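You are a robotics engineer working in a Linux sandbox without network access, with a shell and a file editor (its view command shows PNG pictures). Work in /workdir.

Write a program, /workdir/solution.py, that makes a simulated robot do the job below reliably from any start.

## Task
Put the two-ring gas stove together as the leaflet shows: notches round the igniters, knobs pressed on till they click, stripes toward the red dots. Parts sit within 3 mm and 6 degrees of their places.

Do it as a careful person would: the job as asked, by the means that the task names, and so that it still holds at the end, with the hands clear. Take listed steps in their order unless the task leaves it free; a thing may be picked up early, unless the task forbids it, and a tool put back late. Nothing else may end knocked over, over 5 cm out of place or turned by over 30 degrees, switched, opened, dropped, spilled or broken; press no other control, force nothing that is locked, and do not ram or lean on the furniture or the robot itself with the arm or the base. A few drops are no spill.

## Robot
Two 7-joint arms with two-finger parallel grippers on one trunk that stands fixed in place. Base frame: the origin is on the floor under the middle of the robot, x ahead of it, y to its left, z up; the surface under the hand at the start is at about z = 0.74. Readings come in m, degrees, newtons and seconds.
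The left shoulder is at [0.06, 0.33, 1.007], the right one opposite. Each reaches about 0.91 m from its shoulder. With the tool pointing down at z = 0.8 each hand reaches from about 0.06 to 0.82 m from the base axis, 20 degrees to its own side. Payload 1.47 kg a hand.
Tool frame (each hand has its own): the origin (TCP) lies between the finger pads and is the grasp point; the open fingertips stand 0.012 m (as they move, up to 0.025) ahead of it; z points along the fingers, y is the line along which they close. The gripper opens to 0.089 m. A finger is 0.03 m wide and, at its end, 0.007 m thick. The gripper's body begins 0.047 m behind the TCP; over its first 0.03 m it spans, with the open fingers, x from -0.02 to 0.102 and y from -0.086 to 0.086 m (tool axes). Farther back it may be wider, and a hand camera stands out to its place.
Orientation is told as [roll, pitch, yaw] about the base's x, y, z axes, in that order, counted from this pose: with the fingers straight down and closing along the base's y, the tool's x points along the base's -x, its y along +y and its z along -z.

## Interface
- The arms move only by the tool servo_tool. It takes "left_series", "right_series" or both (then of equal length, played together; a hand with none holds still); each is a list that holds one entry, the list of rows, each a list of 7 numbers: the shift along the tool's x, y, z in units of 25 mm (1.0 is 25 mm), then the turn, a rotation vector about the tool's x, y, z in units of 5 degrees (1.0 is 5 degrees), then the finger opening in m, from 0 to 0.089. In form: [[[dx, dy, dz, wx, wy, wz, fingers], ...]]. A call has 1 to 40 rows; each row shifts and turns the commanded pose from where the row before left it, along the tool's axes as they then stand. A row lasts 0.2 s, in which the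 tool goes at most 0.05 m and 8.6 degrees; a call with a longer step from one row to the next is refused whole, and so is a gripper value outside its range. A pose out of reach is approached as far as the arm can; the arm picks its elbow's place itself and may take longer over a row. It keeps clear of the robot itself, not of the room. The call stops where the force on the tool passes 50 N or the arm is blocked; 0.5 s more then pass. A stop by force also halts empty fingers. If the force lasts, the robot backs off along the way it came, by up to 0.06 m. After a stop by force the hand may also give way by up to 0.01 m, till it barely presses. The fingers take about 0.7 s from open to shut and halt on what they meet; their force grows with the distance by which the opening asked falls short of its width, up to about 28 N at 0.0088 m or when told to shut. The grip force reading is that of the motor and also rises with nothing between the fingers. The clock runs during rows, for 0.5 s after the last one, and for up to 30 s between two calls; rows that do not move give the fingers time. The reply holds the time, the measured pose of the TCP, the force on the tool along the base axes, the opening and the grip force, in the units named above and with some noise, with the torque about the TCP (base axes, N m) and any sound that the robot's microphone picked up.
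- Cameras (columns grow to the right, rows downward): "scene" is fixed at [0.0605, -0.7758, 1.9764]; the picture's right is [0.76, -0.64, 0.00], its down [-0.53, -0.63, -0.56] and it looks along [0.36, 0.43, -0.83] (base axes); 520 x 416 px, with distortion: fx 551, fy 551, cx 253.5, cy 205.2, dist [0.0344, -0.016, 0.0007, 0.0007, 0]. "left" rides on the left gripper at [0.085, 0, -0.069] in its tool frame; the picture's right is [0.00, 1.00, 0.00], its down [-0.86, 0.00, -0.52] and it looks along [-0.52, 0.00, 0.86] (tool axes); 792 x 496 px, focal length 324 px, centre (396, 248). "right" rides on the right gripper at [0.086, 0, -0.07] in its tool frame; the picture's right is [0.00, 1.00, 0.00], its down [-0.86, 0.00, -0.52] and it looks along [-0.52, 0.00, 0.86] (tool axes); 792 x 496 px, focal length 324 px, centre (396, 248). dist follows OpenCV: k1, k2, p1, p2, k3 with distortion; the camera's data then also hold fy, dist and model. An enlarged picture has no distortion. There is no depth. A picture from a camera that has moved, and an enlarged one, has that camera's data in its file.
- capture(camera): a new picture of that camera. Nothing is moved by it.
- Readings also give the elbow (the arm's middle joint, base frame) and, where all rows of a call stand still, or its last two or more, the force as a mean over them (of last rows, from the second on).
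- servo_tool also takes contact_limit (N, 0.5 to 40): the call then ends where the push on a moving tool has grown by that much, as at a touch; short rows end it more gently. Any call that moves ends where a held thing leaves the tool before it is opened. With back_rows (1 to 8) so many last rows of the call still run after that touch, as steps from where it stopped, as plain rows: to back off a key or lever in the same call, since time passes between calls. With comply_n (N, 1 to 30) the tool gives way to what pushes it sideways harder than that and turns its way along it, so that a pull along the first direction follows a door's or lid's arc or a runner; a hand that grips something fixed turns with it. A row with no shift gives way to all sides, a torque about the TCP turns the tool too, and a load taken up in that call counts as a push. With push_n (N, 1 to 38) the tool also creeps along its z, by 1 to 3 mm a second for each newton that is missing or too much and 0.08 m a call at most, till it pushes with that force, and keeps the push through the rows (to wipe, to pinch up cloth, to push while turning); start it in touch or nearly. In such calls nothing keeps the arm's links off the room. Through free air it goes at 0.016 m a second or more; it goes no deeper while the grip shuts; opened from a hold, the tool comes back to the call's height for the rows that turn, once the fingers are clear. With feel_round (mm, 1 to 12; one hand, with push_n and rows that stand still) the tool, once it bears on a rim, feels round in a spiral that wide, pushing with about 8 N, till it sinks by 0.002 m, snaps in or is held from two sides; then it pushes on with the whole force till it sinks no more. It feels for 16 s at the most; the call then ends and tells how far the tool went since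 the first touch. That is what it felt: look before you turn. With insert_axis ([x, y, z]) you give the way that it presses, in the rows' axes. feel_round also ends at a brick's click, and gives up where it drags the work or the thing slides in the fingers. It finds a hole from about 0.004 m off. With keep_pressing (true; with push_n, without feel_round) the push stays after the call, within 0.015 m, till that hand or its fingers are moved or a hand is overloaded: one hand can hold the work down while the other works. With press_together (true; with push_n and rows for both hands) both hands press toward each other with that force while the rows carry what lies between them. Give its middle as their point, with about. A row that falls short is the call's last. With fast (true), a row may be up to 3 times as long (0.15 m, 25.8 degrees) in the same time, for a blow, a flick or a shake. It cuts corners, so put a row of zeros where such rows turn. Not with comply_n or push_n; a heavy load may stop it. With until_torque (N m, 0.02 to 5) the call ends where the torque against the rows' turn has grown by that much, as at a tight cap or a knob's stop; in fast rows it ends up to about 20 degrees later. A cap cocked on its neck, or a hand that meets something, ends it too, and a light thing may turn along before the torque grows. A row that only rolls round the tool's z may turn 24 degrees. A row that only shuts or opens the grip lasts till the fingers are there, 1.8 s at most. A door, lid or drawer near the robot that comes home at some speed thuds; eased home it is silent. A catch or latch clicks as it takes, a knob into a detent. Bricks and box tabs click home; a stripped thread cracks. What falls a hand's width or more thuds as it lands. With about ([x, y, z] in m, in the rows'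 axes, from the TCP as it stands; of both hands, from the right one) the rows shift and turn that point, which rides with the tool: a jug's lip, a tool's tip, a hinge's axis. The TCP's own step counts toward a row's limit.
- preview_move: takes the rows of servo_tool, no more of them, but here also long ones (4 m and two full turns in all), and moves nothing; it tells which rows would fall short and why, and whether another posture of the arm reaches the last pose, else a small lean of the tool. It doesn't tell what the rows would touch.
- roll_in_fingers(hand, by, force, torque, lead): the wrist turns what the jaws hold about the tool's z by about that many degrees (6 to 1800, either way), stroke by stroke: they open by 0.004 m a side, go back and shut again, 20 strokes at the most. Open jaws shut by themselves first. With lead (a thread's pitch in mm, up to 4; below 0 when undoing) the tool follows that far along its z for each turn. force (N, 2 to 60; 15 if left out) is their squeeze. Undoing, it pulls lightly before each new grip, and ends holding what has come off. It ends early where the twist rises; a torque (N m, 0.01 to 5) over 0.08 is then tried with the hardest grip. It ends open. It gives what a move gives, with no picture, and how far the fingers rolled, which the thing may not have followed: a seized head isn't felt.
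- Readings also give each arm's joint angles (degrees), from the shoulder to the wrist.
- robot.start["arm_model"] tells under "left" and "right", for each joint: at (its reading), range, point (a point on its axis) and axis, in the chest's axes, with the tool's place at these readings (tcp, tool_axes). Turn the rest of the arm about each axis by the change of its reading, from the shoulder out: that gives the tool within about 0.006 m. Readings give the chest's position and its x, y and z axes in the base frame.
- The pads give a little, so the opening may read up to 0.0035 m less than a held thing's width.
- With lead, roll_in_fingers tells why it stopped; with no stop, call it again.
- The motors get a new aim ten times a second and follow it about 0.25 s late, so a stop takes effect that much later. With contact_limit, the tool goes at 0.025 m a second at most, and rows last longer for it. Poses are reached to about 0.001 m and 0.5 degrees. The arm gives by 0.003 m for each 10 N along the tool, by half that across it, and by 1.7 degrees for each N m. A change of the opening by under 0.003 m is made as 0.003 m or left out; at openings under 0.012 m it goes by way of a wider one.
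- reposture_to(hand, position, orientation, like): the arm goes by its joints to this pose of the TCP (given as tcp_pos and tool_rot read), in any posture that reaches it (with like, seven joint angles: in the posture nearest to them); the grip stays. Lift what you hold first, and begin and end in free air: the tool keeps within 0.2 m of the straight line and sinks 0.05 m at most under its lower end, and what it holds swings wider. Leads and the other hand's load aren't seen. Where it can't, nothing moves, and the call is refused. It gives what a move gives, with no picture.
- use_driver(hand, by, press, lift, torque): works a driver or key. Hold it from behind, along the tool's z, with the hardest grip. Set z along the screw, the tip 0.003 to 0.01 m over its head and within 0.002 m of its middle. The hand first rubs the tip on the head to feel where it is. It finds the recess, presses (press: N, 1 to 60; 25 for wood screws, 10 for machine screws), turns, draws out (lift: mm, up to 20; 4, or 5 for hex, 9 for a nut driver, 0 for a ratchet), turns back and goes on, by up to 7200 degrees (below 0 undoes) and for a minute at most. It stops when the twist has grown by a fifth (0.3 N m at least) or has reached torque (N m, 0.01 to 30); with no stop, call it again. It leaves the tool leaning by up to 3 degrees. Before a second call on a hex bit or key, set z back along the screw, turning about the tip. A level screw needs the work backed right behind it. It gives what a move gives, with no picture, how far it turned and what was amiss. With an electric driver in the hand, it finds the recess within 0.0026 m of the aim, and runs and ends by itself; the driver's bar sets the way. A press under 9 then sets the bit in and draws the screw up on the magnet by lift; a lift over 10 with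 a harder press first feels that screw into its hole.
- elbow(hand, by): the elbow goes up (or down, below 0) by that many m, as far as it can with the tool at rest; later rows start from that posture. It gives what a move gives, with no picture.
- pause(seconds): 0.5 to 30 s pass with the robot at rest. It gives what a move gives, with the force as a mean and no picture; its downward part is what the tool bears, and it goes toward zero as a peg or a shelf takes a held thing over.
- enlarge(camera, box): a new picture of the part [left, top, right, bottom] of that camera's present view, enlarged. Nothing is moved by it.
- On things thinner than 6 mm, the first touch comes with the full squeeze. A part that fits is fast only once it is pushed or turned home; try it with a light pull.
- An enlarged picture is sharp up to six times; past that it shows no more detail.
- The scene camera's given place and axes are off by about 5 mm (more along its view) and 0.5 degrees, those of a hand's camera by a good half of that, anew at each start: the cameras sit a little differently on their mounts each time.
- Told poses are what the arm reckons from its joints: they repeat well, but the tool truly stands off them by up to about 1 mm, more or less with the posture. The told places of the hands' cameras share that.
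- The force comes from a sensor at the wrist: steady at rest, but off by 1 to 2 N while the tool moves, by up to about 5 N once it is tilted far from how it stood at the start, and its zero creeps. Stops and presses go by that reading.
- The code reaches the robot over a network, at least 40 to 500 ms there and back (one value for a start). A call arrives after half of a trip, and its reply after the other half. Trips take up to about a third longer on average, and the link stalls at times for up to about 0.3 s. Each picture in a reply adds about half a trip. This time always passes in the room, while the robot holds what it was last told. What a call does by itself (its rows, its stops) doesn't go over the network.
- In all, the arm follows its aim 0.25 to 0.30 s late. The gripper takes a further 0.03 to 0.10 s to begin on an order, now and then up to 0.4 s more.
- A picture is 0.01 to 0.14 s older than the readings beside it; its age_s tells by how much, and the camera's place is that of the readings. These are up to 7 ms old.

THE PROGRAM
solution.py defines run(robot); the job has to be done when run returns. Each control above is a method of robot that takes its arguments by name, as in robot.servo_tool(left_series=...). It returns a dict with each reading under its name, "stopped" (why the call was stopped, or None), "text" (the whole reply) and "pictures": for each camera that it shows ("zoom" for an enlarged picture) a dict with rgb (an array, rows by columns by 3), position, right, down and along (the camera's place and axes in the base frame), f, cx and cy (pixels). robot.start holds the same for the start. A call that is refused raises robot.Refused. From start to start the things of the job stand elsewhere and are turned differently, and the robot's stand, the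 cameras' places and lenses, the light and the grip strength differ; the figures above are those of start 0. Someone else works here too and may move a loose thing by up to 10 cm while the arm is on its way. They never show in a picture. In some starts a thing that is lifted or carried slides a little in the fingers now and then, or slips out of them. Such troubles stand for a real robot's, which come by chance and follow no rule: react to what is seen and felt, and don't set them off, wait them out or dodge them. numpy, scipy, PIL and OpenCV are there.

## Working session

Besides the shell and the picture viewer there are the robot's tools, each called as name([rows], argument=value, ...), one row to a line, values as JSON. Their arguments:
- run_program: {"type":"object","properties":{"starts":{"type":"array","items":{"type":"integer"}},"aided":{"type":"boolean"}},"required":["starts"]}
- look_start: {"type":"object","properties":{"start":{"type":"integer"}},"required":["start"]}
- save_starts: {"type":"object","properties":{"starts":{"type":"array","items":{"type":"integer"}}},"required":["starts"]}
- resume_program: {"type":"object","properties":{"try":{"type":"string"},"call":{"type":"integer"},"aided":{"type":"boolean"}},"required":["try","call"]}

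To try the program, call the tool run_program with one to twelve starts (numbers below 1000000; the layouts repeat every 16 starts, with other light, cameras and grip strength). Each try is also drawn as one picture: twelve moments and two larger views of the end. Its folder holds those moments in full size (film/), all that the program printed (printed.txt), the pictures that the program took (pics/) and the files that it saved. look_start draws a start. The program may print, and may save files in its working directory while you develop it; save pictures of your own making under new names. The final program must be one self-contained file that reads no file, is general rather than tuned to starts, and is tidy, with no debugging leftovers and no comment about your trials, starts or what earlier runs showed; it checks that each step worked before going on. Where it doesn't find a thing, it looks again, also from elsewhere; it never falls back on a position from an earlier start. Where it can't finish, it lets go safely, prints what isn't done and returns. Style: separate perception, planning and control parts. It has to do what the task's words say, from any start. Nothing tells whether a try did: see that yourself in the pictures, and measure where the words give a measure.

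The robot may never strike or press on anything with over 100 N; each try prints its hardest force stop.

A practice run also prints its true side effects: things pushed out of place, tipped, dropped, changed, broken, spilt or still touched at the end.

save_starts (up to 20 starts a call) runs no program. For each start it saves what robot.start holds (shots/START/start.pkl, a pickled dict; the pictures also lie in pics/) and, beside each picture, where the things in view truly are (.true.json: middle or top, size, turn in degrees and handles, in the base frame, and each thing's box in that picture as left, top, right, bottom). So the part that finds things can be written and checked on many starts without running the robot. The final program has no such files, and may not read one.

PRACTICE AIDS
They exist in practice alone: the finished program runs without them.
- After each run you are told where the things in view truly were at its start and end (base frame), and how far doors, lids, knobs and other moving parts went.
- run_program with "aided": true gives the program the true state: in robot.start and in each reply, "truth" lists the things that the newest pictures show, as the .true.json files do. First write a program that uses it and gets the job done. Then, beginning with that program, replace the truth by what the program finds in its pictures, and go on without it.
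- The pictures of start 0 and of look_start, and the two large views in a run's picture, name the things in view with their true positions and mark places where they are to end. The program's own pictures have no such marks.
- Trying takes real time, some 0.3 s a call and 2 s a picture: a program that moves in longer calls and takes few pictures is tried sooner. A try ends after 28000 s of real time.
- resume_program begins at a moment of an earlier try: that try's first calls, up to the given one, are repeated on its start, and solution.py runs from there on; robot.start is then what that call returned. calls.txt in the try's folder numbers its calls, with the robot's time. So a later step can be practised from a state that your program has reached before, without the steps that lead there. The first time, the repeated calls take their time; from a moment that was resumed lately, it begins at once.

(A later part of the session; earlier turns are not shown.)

run_program(starts=[112,113,114,115,116,117,118,119,120,121,122,123])

```text
start 112: the program ran to its end; ended at 604 s after 400 calls; force stops 0; side effects: none; picture: runs/043_start112/film.png
truly, at the start (base frame, m): two-ring gas stove middle [0.627, -0.05, 0.778], turned -90.0 degrees; drip dish middle [0.503, 0.383, 0.755], turned -101.0 degrees; large burner head middle [0.574, 0.222, 0.757], turned -126.0 degrees; large flame ring middle [0.656, 0.22, 0.754], turned -91.0 degrees; large burner lid middle [0.734, 0.219, 0.753], turned -91.0 degrees; round pan support middle [0.749, 0.355, 0.772], turned -36.0 degrees; drip dish middle [0.511, -0.437, 0.755], turned -90.0 degrees; small burner head middle [0.586, -0.29, 0.757], turned -64.0 degrees; small flame ring middle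 [0.653, -0.307, 0.754], turned -90.0 degrees; small burner lid middle [0.501, -0.552, 0.744], turned 20.0 degrees; round pan support middle [0.721, -0.435, 0.772], turned 146.0 degrees; stove knob middle [0.446, 0.131, 0.753], turned -57.0 degrees; stove knob middle [0.439, -0.086, 0.753], turned 93.0 degrees; grey drying board middle [0.606, -0.385, 0.744], turned -90.0 degrees; grey drying board middle [0.611, 0.299, 0.744], turned -91.0 degrees
truly, at the end (base frame, m): two-ring gas stove middle [0.627, -0.05, 0.778], turned -90.0 degrees; drip dish middle [0.645, 0.042, 0.802], turned -131.0 degrees; large burner head middle [0.646, 0.043, 0.808], turned -90.0 degrees; large burner lid middle [0.647, 0.043, 0.823], turned -121.0 degrees; round pan support middle [0.645, 0.043, 0.819], turned -90.0 degrees; drip dish middle [0.646, -0.143, 0.802], turned -59.0 degrees; small burner head middle [0.646, -0.142, 0.808], turned -90.0 degrees; small burner lid middle [0.646, -0.142, 0.823], turned 95.0 degrees; round pan support middle [0.645, -0.143, 0.819], turned 180.0 degrees; stove knob middle [0.523, 0.043, 0.812], turned -90.0 degrees; stove knob middle [0.523, -0.143, 0.812], turned -90.0 degrees; grey drying board middle [0.606, -0.385, 0.744], turned -90.0 degrees; grey drying board middle [0.611, 0.299, 0.744], turned -91.0 degrees
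The drip dish of the large burner is in place.
The drip dish of the small burner is in place.
The large burner head is in place.
The small burner head is in place.
The large flame ring is in place.
The small flame ring is in place.
The large burner lid is in place.
The small burner lid is in place.
The pan support of the large burner is in place.
The pan support of the small burner is in place.
The knob of the large burner is in place.
The knob of the small burner is in place.
The stove is together.

start 113: the program ran to its end; ended at 639 s after 428 calls; force stops 0; side effects: none; picture: runs/043_start113/film.png
truly, at the start (base frame, m): two-ring gas stove middle [0.626, 0.0, 0.778], turned -90.0 degrees; drip dish middle [0.517, 0.425, 0.755], turned -107.0 degrees; large burner head middle [0.556, 0.299, 0.757], turned -96.0 degrees; large flame ring middle [0.636, 0.237, 0.754], turned 76.0 degrees; large burner lid middle [0.88, 0.314, 0.744], turned -42.0 degrees; round pan support middle [0.709, 0.457, 0.772], turned -24.0 degrees; drip dish middle [0.504, -0.474, 0.755], turned 90.0 degrees; small burner head middle [0.567, -0.258, 0.757], turned 109.0 degrees; small flame ring middle [0.663, -0.273, 0.754], turned -92.0 degrees; small burner lid middle [0.741, -0.276, 0.753], turned -92.0 degrees; round pan support middle [0.697, -0.437, 0.772], turned 12.0 degrees; stove knob middle [0.418, 0.315, 0.753], turned 148.0 degrees; stove knob middle [0.453, -0.298, 0.762], turned -54.0 degrees; grey drying board middle [0.606, 0.335, 0.744], turned -90.0 degrees
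truly, at the end (base frame, m): two-ring gas stove middle [0.627, 0.0, 0.778], turned -90.0 degrees; drip dish middle [0.646, 0.093, 0.802], turned -136.0 degrees; large burner head middle [0.646, 0.093, 0.808], turned -90.0 degrees; large burner lid middle [0.646, 0.092, 0.823], turned -59.0 degrees; round pan support middle [0.646, 0.093, 0.819], turned -90.0 degrees; drip dish middle [0.646, -0.093, 0.802], turned 138.0 degrees; small burner head middle [0.645, -0.092, 0.808], turned -90.0 degrees; small burner lid middle [0.645, -0.091, 0.823], turned -40.0 degrees; round pan support middle [0.646, -0.094, 0.819], turned 90.0 degrees; stove knob middle [0.523, 0.093, 0.812], turned -90.0 degrees; stove knob middle [0.523, -0.093, 0.812], turned -90.0 degrees; grey drying board middle [0.606, 0.335, 0.744], turned -90.0 degrees; grey drying board middle [0.613, -0.35, 0.744], turned -92.0 degrees
The drip dish of the large burner is in place.
The drip dish of the small burner is in place.
The large burner head is in place.
The small burner head is in place.
The large flame ring is in place.
The small flame ring is in place.
Trouble with the large burner lid: it slipped out of the fingers.
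The large burner lid is in place.
The small burner lid is in place.
The pan support of the large burner is in place.
The pan support of the small burner is in place.
The knob of the large burner is in place.
The knob of the small burner is in place.
The stove is together.

start 114: the program ran to its end; ended at 753 s after 455 calls; force stops 0; side effects: none; picture: runs/043_start114/film.png
truly, at the start (base frame, m): two-ring gas stove middle [0.676, 0.0, 0.778], turned -90.0 degrees; drip dish middle [0.512, 0.412, 0.755], turned -33.0 degrees; large burner head middle [0.63, 0.268, 0.757], turned -124.0 degrees; large flame ring middle [0.712, 0.269, 0.754], turned -89.0 degrees; large burner lid middle [0.79, 0.27, 0.753], turned -89.0 degrees; round pan support middle [0.802, 0.449, 0.77], turned -127.0 degrees; drip dish middle [0.565, -0.459, 0.755], turned 66.0 degrees; small burner head middle [0.612, -0.272, 0.757], turned -52.0 degrees; small flame ring middle [0.694, -0.268, 0.754], turned -87.0 degrees; small burner lid middle [0.772, -0.264, 0.753], turned -87.0 degrees; round pan support middle [0.768, -0.37, 0.772], turned -2.0 degrees; stove knob middle [0.493, 0.077, 0.753], turned 4.0 degrees; stove knob middle [0.501, -0.116, 0.753], turned 11.0 degrees; grey drying board middle [0.651, -0.348, 0.744], turned -87.0 degrees
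truly, at the end (base frame, m): two-ring gas stove middle [0.677, 0.0, 0.778], turned -90.0 degrees; drip dish middle [0.696, 0.093, 0.802], turned -64.0 degrees; large burner head middle [0.696, 0.093, 0.808], turned -90.0 degrees; large burner lid middle [0.697, 0.094, 0.823], turned -82.0 degrees; round pan support middle [0.697, 0.094, 0.819], turned -180.0 degrees; drip dish middle [0.695, -0.093, 0.802], turned 112.0 degrees; small burner head middle [0.696, -0.093, 0.808], turned -90.0 degrees; small burner lid middle [0.697, -0.092, 0.823], turned -87.0 degrees; round pan support middle [0.696, -0.094, 0.819], turned 90.0 degrees; stove knob middle [0.573, 0.093, 0.812], turned -90.0 degrees; stove knob middle [0.573, -0.093, 0.812], turned -90.0 degrees
The drip dish of the large burner is in place.
The drip dish of the small burner is in place.
The large burner head is in place.
Trouble with the small burner head: the fingers closed to 0.0 mm instead of 46.8.
The small burner head is in place.
The large flame ring is in place.
The small flame ring is in place.
Trouble with the large burner lid: it slipped out of the fingers.
The large burner lid is in place.
The small burner lid is in place.
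The pan support of the large burner is in place.
The pan support of the small burner is in place.
The knob of the large burner is in place.
The knob of the small burner is in place.
The stove is together.

start 115: the program ran to its end; ended at 594 s after 412 calls; force stops 0; side effects: none; picture: runs/043_start115/film.png
truly, at the start (base frame, m): two-ring gas stove middle [0.627, -0.05, 0.778], turned -90.0 degrees; drip dish middle [0.519, 0.37, 0.755], turned -175.0 degrees; large burner head middle [0.58, 0.22, 0.757], turned 63.0 degrees; large flame ring middle [0.663, 0.211, 0.754], turned -87.0 degrees; large burner lid middle [0.741, 0.215, 0.753], turned -87.0 degrees; round pan support middle [0.664, 0.361, 0.772], turned 176.0 degrees; drip dish middle [0.535, -0.525, 0.755], turned -97.0 degrees; small burner head middle [0.55, -0.325, 0.757], turned -115.0 degrees; small flame ring middle [0.655, -0.395, 0.754], turned 25.0 degrees; small burner lid middle [0.671, -0.32, 0.753], turned -165.0 degrees; round pan support middle [0.735, -0.512, 0.769], turned -104.0 degrees; stove knob middle [0.443, 0.113, 0.753], turned -33.0 degrees; stove knob middle [0.441, -0.21, 0.753], turned 115.0 degrees; grey drying board middle [0.597, -0.399, 0.744], turned -91.0 degrees; grey drying board middle [0.613, 0.286, 0.744], turned -87.0 degrees
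truly, at the end (base frame, m): two-ring gas stove middle [0.627, -0.05, 0.778], turned -90.0 degrees; drip dish middle [0.646, 0.042, 0.802], turned 154.0 degrees; large burner head middle [0.646, 0.043, 0.808], turned -90.0 degrees; large burner lid middle [0.646, 0.043, 0.823], turned -87.0 degrees; round pan support middle [0.646, 0.042, 0.819], turned 90.0 degrees; drip dish middle [0.645, -0.143, 0.802], turned -51.0 degrees; small burner head middle [0.644, -0.143, 0.808], turned -90.0 degrees; small burner lid middle [0.645, -0.142, 0.823], turned -164.0 degrees; round pan support middle [0.646, -0.143, 0.819], turned 0.0 degrees; stove knob middle [0.523, 0.043, 0.812], turned -90.0 degrees; stove knob middle [0.523, -0.143, 0.812], turned -90.0 degrees; grey drying board middle [0.597, -0.399, 0.744], turned -91.0 degrees; grey drying board middle [0.613, 0.286, 0.744], turned -87.0 degrees
The drip dish of the large burner is in place.
The drip dish of the small burner is in place.
The large burner head is in place.
The small burner head is in place.
The large flame ring is in place.
The small flame ring is in place.
The large burner lid is in place.
The small burner lid is in place.
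The pan support of the large burner is in place.
The pan support of the small burner is in place.
The knob of the large burner is in place.
The knob of the small burner is in place.
The stove is together.

start 116: the program ran to its end; ended at 826 s after 507 calls; force stops 0; side effects: none; picture: runs/043_start116/film.png
truly, at the start (base frame, m): two-ring gas stove middle [0.495, -0.03, 0.778], turned -180.0 degrees; drip dish middle [0.395, 0.469, 0.755], turned 50.0 degrees; large burner head middle [0.487, 0.308, 0.757], turned -88.0 degrees; large flame ring middle [0.563, 0.271, 0.754], turned -95.0 degrees; large burner lid middle [0.55, 0.166, 0.744], turned 56.0 degrees; round pan support middle [0.614, 0.498, 0.769], turned 143.0 degrees; drip dish middle [0.407, -0.428, 0.755], turned 83.0 degrees; small burner head middle [0.494, -0.277, 0.757], turned 66.0 degrees; small flame ring middle [0.558, -0.251, 0.754], turned -86.0 degrees; small burner lid middle [0.62, -0.308, 0.753], turned -21.0 degrees; round pan support middle [0.615, -0.465, 0.77], turned -84.0 degrees; stove knob middle [0.306, 0.315, 0.753], turned 148.0 degrees; stove knob middle [0.358, -0.256, 0.762], turned 63.0 degrees; grey drying board middle [0.517, -0.332, 0.744], turned -86.0 degrees; grey drying board middle [0.522, 0.352, 0.744], turned -95.0 degrees
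truly, at the end (base frame, m): two-ring gas stove middle [0.495, -0.03, 0.778], turned -180.0 degrees; drip dish middle [0.402, -0.048, 0.802], turned -27.0 degrees; large burner head middle [0.588, -0.05, 0.808], turned -180.0 degrees; large flame ring middle [0.589, -0.05, 0.817], turned 145.0 degrees; large burner lid middle [0.589, -0.051, 0.823], turned 11.0 degrees; round pan support middle [0.589, -0.048, 0.819], turned 0.0 degrees; drip dish middle [0.589, -0.048, 0.802], turned 115.0 degrees; small burner head middle [0.403, -0.049, 0.808], turned 180.0 degrees; small flame ring middle [0.403, -0.049, 0.817], turned -42.0 degrees; small burner lid middle [0.404, -0.048, 0.823], turned 79.0 degrees; round pan support middle [0.402, -0.048, 0.819], turned 0.0 degrees; stove knob middle [0.402, 0.073, 0.812], turned -180.0 degrees; stove knob middle [0.588, 0.073, 0.812], turned -180.0 degrees; grey drying board middle [0.517, -0.332, 0.744], turned -86.0 degrees; grey drying board middle [0.522, 0.352, 0.744], turned -95.0 degrees
The drip dish of the large burner is in place.
The drip dish of the small burner is in place.
Trouble with the large burner head: it has been moved.
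The large burner head is in place.
The small burner head is in place.
The large flame ring is in place.
The small flame ring is in place.
The large burner lid is in place.
Trouble with the small burner lid: it slipped out of the fingers.
The small burner lid is in place.
The pan support of the large burner is in place.
The pan support of the small burner is in place.
The knob of the large burner is in place.
Trouble with the knob of the small burner: it can't be put down as it sits in the fingers.
The knob of the small burner is in place.
The stove is together.

start 117: the program ran to its end; ended at 854 s after 476 calls; force stops 0; side effects: none; picture: runs/043_start117/film.png
truly, at the start (base frame, m): two-ring gas stove middle [0.627, 0.1, 0.778], turned -90.0 degrees; drip dish middle [0.441, 0.502, 0.755], turned 117.0 degrees; large burner head middle [0.557, 0.355, 0.757], turned -123.0 degrees; large flame ring middle [0.638, 0.358, 0.754], turned -88.0 degrees; large burner lid middle [0.809, 0.432, 0.744], turned -90.0 degrees; round pan support middle [0.655, 0.578, 0.77], turned -39.0 degrees; drip dish middle [0.521, -0.35, 0.755], turned 179.0 degrees; small burner head middle [0.549, -0.193, 0.757], turned -107.0 degrees; small flame ring middle [0.635, -0.177, 0.754], turned 96.0 degrees; small burner lid middle [0.422, -0.216, 0.751], turned 91.0 degrees; round pan support middle [0.708, -0.343, 0.771], turned -34.0 degrees; stove knob middle [0.707, 0.329, 0.762], turned -111.0 degrees; stove knob middle [0.431, -0.144, 0.762], turned 180.0 degrees; grey drying board middle [0.594, -0.231, 0.744], turned -90.0 degrees
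truly, at the end (base frame, m): two-ring gas stove middle [0.627, 0.1, 0.778], turned -90.0 degrees; drip dish middle [0.646, 0.193, 0.802], turned 87.0 degrees; large burner head middle [0.646, 0.193, 0.808], turned -90.0 degrees; large burner lid middle [0.647, 0.193, 0.823], turned -75.0 degrees; round pan support middle [0.645, 0.193, 0.819], turned 180.0 degrees; drip dish middle [0.645, 0.007, 0.802], turned -136.0 degrees; small burner head middle [0.645, 0.008, 0.808], turned -90.0 degrees; small burner lid middle [0.645, 0.008, 0.823], turned 1.0 degrees; round pan support middle [0.645, 0.006, 0.819], turned 0.0 degrees; stove knob middle [0.523, 0.193, 0.812], turned -89.0 degrees; stove knob middle [0.523, 0.007, 0.812], turned -90.0 degrees; grey drying board middle [0.589, 0.434, 0.744], turned -88.0 degrees; grey drying board middle [0.594, -0.232, 0.744], turned -90.0 degrees
The drip dish of the large burner is in place.
The drip dish of the small burner is in place.
Trouble with the large burner head: it has been moved.
The large burner head is in place.
The small burner head is in place.
The large flame ring is in place.
Trouble with the small flame ring: it slipped out of the fingers.
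The small flame ring is in place.
The large burner lid is in place.
The small burner lid is in place.
The pan support of the large burner is in place.
The pan support of the small burner is in place.
The knob of the large burner is in place.
The knob of the small burner is in place.
The stove is together.

start 118: the program ran to its end; ended at 627 s after 412 calls; force stops 0; side effects: none; picture: runs/043_start118/film.png
truly, at the start (base frame, m): two-ring gas stove middle [0.676, 0.1, 0.778], turned -90.0 degrees; drip dish middle [0.572, 0.485, 0.755], turned -90.0 degrees; large burner head middle [0.632, 0.354, 0.757], turned -125.0 degrees; large flame ring middle [0.713, 0.353, 0.754], turned -90.0 degrees; large burner lid middle [0.456, 0.207, 0.744], turned -142.0 degrees; round pan support middle [0.729, 0.518, 0.772], turned 3.0 degrees; drip dish middle [0.589, -0.351, 0.755], turned -42.0 degrees; small burner head middle [0.637, -0.199, 0.757], turned -169.0 degrees; small flame ring middle [0.716, -0.159, 0.754], turned -90.0 degrees; small burner lid middle [0.794, -0.158, 0.753], turned -90.0 degrees; round pan support middle [0.82, -0.328, 0.77], turned 77.0 degrees; stove knob middle [0.487, 0.381, 0.758], turned 37.0 degrees; stove knob middle [0.476, -0.035, 0.753], turned 43.0 degrees; grey drying board middle [0.669, -0.237, 0.744], turned -90.0 degrees; grey drying board middle [0.667, 0.432, 0.744], turned -90.0 degrees
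truly, at the end (base frame, m): two-ring gas stove middle [0.676, 0.1, 0.778], turned -90.0 degrees; drip dish middle [0.695, 0.193, 0.802], turned -121.0 degrees; large burner head middle [0.696, 0.193, 0.808], turned -90.0 degrees; large burner lid middle [0.696, 0.192, 0.823], turned -158.0 degrees; round pan support middle [0.695, 0.193, 0.819], turned -90.0 degrees; drip dish middle [0.695, 0.007, 0.802], turned 32.0 degrees; small burner head middle [0.696, 0.007, 0.808], turned -90.0 degrees; small burner lid middle [0.697, 0.008, 0.823], turned -90.0 degrees; round pan support middle [0.696, 0.007, 0.819], turned 90.0 degrees; stove knob middle [0.573, 0.193, 0.812], turned -90.0 degrees; stove knob middle [0.573, 0.007, 0.812], turned -89.0 degrees
The drip dish of the large burner is in place.
The drip dish of the small burner is in place.
The large burner head is in place.
The small burner head is in place.
The large flame ring is in place.
The small flame ring is in place.
The large burner lid is in place.
The small burner lid is in place.
The pan support of the large burner is in place.
The pan support of the small burner is in place.
The knob of the large burner is in place.
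The knob of the small burner is in place.
The stove is together.

start 119: the program ran to its end; ended at 881 s after 499 calls; force stops 0; side effects: none; picture: runs/043_start119/film.png
truly, at the start (base frame, m): two-ring gas stove middle [0.673, -0.047, 0.778], turned -89.0 degrees; drip dish middle [0.573, 0.362, 0.755], turned -97.0 degrees; large burner head middle [0.607, 0.224, 0.757], turned -128.0 degrees; large flame ring middle [0.689, 0.22, 0.754], turned -93.0 degrees; large burner lid middle [0.767, 0.216, 0.753], turned -93.0 degrees; round pan support middle [0.738, 0.365, 0.772], turned 74.0 degrees; drip dish middle [0.526, -0.515, 0.754], turned -93.0 degrees; small burner head middle [0.646, -0.343, 0.757], turned -159.0 degrees; small flame ring middle [0.707, -0.306, 0.754], turned -91.0 degrees; small burner lid middle [0.484, -0.185, 0.744], turned 177.0 degrees; round pan support middle [0.833, -0.423, 0.771], turned -27.0 degrees; stove knob middle [0.468, 0.322, 0.758], turned 34.0 degrees; stove knob middle [0.479, 0.042, 0.753], turned -32.0 degrees; grey drying board middle [0.646, 0.3, 0.744], turned -93.0 degrees; grey drying board middle [0.659, -0.383, 0.744], turned -91.0 degrees
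truly, at the end (base frame, m): two-ring gas stove middle [0.673, -0.047, 0.778], turned -89.0 degrees; drip dish middle [0.691, 0.047, 0.802], turned -83.0 degrees; large burner head middle [0.69, 0.047, 0.808], turned -88.0 degrees; large burner lid middle [0.691, 0.046, 0.823], turned -91.0 degrees; round pan support middle [0.69, 0.047, 0.819], turned 1.0 degrees; drip dish middle [0.694, -0.139, 0.802], turned -47.0 degrees; small burner head middle [0.694, -0.139, 0.808], turned -89.0 degrees; small burner lid middle [0.695, -0.138, 0.823], turned 178.0 degrees; round pan support middle [0.695, -0.139, 0.819], turned 1.0 degrees; stove knob middle [0.567, 0.044, 0.812], turned -89.0 degrees; stove knob middle [0.571, -0.142, 0.812], turned -89.0 degrees
Trouble with the drip dish of the large burner: the fingers closed to 0.0 mm instead of 4.2.
Trouble with the drip dish of the large burner: it slipped out of the fingers.
Trouble with the drip dish of the large burner: it slipped out of the fingers.
The drip dish of the large burner is in place.
The drip dish of the small burner is in place.
The large burner head is in place.
The small burner head is in place.
The large flame ring is in place.
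The small flame ring is in place.
The large burner lid is in place.
The small burner lid is in place.
The pan support of the large burner is in place.
The pan support of the small burner is in place.
The knob of the large burner is in place.
The knob of the small burner is in place.
The stove is together.

start 120: the program ran to its end; ended at 754 s after 405 calls; force stops 0; side effects: none; picture: runs/043_start120/film.png
truly, at the start (base frame, m): two-ring gas stove middle [0.668, 0.1, 0.778], turned -91.0 degrees; drip dish middle [0.557, 0.58, 0.753], turned -33.0 degrees; large burner head middle [0.605, 0.427, 0.757], turned 120.0 degrees; large flame ring middle [0.707, 0.402, 0.754], turned -76.0 degrees; large burner lid middle [0.781, 0.357, 0.753], turned -90.0 degrees; round pan support middle [0.824, 0.535, 0.769], turned 156.0 degrees; drip dish middle [0.573, -0.345, 0.755], turned -144.0 degrees; small burner head middle [0.632, -0.158, 0.757], turned -56.0 degrees; small flame ring middle [0.707, -0.212, 0.754], turned 82.0 degrees; small burner lid middle [0.555, -0.173, 0.753], turned 135.0 degrees; round pan support middle [0.823, -0.217, 0.772], turned 16.0 degrees; stove knob middle [0.512, 0.39, 0.762], turned -88.0 degrees; stove knob middle [0.487, -0.188, 0.758], turned -98.0 degrees; grey drying board middle [0.665, -0.236, 0.744], turned -91.0 degrees
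truly, at the end (base frame, m): two-ring gas stove middle [0.668, 0.1, 0.778], turned -91.0 degrees; drip dish middle [0.688, 0.193, 0.802], turned -80.0 degrees; large burner head middle [0.688, 0.193, 0.808], turned -91.0 degrees; large burner lid middle [0.69, 0.193, 0.823], turned -76.0 degrees; round pan support middle [0.688, 0.193, 0.819], turned 89.0 degrees; drip dish middle [0.684, 0.007, 0.802], turned -69.0 degrees; small burner head middle [0.685, 0.007, 0.808], turned -91.0 degrees; small burner lid middle [0.686, 0.008, 0.823], turned 134.0 degrees; round pan support middle [0.685, 0.008, 0.819], turned 89.0 degrees; stove knob middle [0.565, 0.195, 0.812], turned -91.0 degrees; stove knob middle [0.563, 0.009, 0.812], turned -90.0 degrees
The drip dish of the large burner is in place.
The drip dish of the small burner is in place.
The large burner head is in place.
The small burner head is in place.
The large flame ring is in place.
The small flame ring is in place.
The large burner lid is in place.
The small burner lid is in place.
The pan support of the large burner is in place.
The pan support of the small burner is in place.
The knob of the large burner is in place.
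The knob of the small burner is in place.
The stove is together.

start 121: the program ran to its end; ended at 775 s after 438 calls; force stops 0; side effects: none; picture: runs/043_start121/film.png
truly, at the start (base frame, m): two-ring gas stove middle [0.526, 0.0, 0.778], turned -90.0 degrees; drip dish middle [0.394, 0.487, 0.754], turned 165.0 degrees; large burner head middle [0.476, 0.271, 0.757], turned -126.0 degrees; large flame ring middle [0.558, 0.27, 0.754], turned -91.0 degrees; large burner lid middle [0.339, 0.165, 0.744], turned -15.0 degrees; round pan support middle [0.625, 0.452, 0.771], turned 93.0 degrees; drip dish middle [0.407, -0.428, 0.755], turned 140.0 degrees; small burner head middle [0.46, -0.263, 0.757], turned -59.0 degrees; small flame ring middle [0.548, -0.245, 0.754], turned 102.0 degrees; small burner lid middle [0.315, -0.174, 0.744], turned 157.0 degrees; round pan support middle [0.664, -0.406, 0.771], turned 177.0 degrees; stove knob middle [0.346, 0.008, 0.753], turned 90.0 degrees; stove knob middle [0.339, -0.284, 0.762], turned 85.0 degrees; grey drying board middle [0.49, -0.343, 0.744], turned -94.0 degrees
truly, at the end (base frame, m): two-ring gas stove middle [0.527, 0.0, 0.778], turned -90.0 degrees; drip dish middle [0.545, 0.092, 0.802], turned 121.0 degrees; large burner head middle [0.546, 0.093, 0.808], turned -90.0 degrees; large flame ring middle [0.546, 0.093, 0.817], turned 180.0 degrees; large burner lid middle [0.546, 0.093, 0.823], turned -30.0 degrees; round pan support middle [0.545, 0.093, 0.819], turned 0.0 degrees; drip dish middle [0.545, -0.093, 0.802], turned -177.0 degrees; small burner head middle [0.546, -0.093, 0.808], turned -90.0 degrees; small burner lid middle [0.547, -0.093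, 0.823], turned 172.0 degrees; round pan support middle [0.546, -0.093, 0.819], turned -90.0 degrees; stove knob middle [0.423, 0.093, 0.812], turned -90.0 degrees; stove knob middle [0.423, -0.093, 0.812], turned -90.0 degrees; grey drying board middle [0.49, -0.343, 0.744], turned -94.0 degrees; grey drying board middle [0.512, 0.349, 0.744], turned -91.0 degrees
The drip dish of the large burner is in place.
Trouble with the drip dish of the small burner: it slipped out of the fingers.
The drip dish of the small burner is in place.
The large burner head is in place.
The small burner head is in place.
The large flame ring is in place.
The small flame ring is in place.
The large burner lid is in place.
The small burner lid is in place.
The pan support of the large burner is in place.
The pan support of the small burner is in place.
The knob of the large burner is in place.
The knob of the small burner is in place.
The stove is together.

start 122: the program ran to its end; ended at 708 s after 428 calls; force stops 0; side effects: none; picture: runs/043_start122/film.png
truly, at the start (base frame, m): two-ring gas stove middle [0.526, 0.05, 0.778], turned -90.0 degrees; drip dish middle [0.372, 0.474, 0.755], turned -178.0 degrees; large burner head middle [0.471, 0.307, 0.757], turned -125.0 degrees; large flame ring middle [0.557, 0.32, 0.754], turned 13.0 degrees; large burner lid middle [0.707, 0.434, 0.744], turned 74.0 degrees; round pan support middle [0.568, 0.526, 0.77], turned -29.0 degrees; drip dish middle [0.443, -0.386, 0.755], turned -80.0 degrees; small burner head middle [0.492, -0.219, 0.757], turned -55.0 degrees; small flame ring middle [0.566, -0.255, 0.754], turned -104.0 degrees; small burner lid middle [0.652, -0.219, 0.753], turned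 -90.0 degrees; round pan support middle [0.622, -0.386, 0.772], turned 12.0 degrees; stove knob middle [0.337, 0.089, 0.753], turned 138.0 degrees; stove knob middle [0.393, -0.261, 0.762], turned -90.0 degrees; grey drying board middle [0.527, -0.297, 0.744], turned -90.0 degrees
truly, at the end (base frame, m): two-ring gas stove middle [0.526, 0.05, 0.778], turned -90.0 degrees; drip dish middle [0.545, 0.143, 0.802], turned 138.0 degrees; large burner head middle [0.546, 0.143, 0.808], turned -89.0 degrees; large burner lid middle [0.547, 0.142, 0.823], turned 60.0 degrees; round pan support middle [0.546, 0.143, 0.819], turned 180.0 degrees; drip dish middle [0.546, -0.043, 0.802], turned -36.0 degrees; small burner head middle [0.546, -0.042, 0.808], turned -90.0 degrees; small burner lid middle [0.546, -0.041, 0.823], turned -135.0 degrees; round pan support middle [0.546, -0.042, 0.819], turned 90.0 degrees; stove knob middle [0.423, 0.143, 0.812], turned -90.0 degrees; stove knob middle [0.423, -0.043, 0.812], turned -90.0 degrees; grey drying board middle [0.506, 0.385, 0.744], turned -90.0 degrees; grey drying board middle [0.527, -0.297, 0.744], turned -90.0 degrees
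The drip dish of the large burner is in place.
The drip dish of the small burner is in place.
The large burner head is in place.
Trouble with the small burner head: the fingers closed to 0.0 mm instead of 46.8.
The small burner head is in place.
The large flame ring is in place.
The small flame ring is in place.
The large burner lid is in place.
The small burner lid is in place.
The pan support of the large burner is in place.
The pan support of the small burner is in place.
The knob of the large burner is in place.
The knob of the small burner is in place.
The stove is together.

start 123: the program ran to its end; ended at 653 s after 392 calls; force stops 0; side effects: none; picture: runs/043_start123/film.png
truly, at the start (base frame, m): two-ring gas stove middle [0.577, -0.05, 0.778], turned -90.0 degrees; drip dish middle [0.439, 0.377, 0.755], turned -1.0 degrees; large burner head middle [0.511, 0.218, 0.757], turned 68.0 degrees; large flame ring middle [0.603, 0.207, 0.754], turned -90.0 degrees; large burner lid middle [0.681, 0.207, 0.753], turned -90.0 degrees; round pan support middle [0.683, 0.351, 0.772], turned -157.0 degrees; drip dish middle [0.472, -0.536, 0.752], turned -174.0 degrees; small burner head middle [0.521, -0.307, 0.757], turned -55.0 degrees; small flame ring middle [0.603, -0.307, 0.754], turned -90.0 degrees; small burner lid middle [0.705, -0.314, 0.753], turned 86.0 degrees; round pan support middle [0.66, -0.484, 0.772], turned -56.0 degrees; stove knob middle [0.392, -0.068, 0.753], turned 145.0 degrees; stove knob middle [0.415, -0.396, 0.762], turned -114.0 degrees; grey drying board middle [0.556, -0.385, 0.744], turned -90.0 degrees; grey drying board middle [0.556, 0.285, 0.744], turned -90.0 degrees
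truly, at the end (base frame, m): two-ring gas stove middle [0.577, -0.05, 0.778], turned -90.0 degrees; drip dish middle [0.595, 0.042, 0.802], turned -33.0 degrees; large burner head middle [0.596, 0.043, 0.808], turned -90.0 degrees; large burner lid middle [0.597, 0.042, 0.823], turned -41.0 degrees; round pan support middle [0.595, 0.042, 0.819], turned -180.0 degrees; drip dish middle [0.596, -0.143, 0.802], turned -129.0 degrees; small burner head middle [0.596, -0.143, 0.808], turned -90.0 degrees; small burner lid middle [0.597, -0.142, 0.823], turned 147.0 degrees; round pan support middle [0.597, -0.144, 0.819], turned 0.0 degrees; stove knob middle [0.473, 0.043, 0.812], turned -90.0 degrees; stove knob middle [0.473, -0.143, 0.812], turned -90.0 degrees; grey drying board middle [0.556, -0.385, 0.744], turned -90.0 degrees; grey drying board middle [0.556, 0.285, 0.744], turned -90.0 degrees
The drip dish of the large burner is in place.
The drip dish of the small burner is in place.
The large burner head is in place.
The small burner head is in place.
The large flame ring is in place.
The small flame ring is in place.
The large burner lid is in place.
The small burner lid is in place.
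The pan support of the large burner is in place.
The pan support of the small burner is in place.
The knob of the large burner is in place.
The knob of the small burner is in place.
The stove is together.
```

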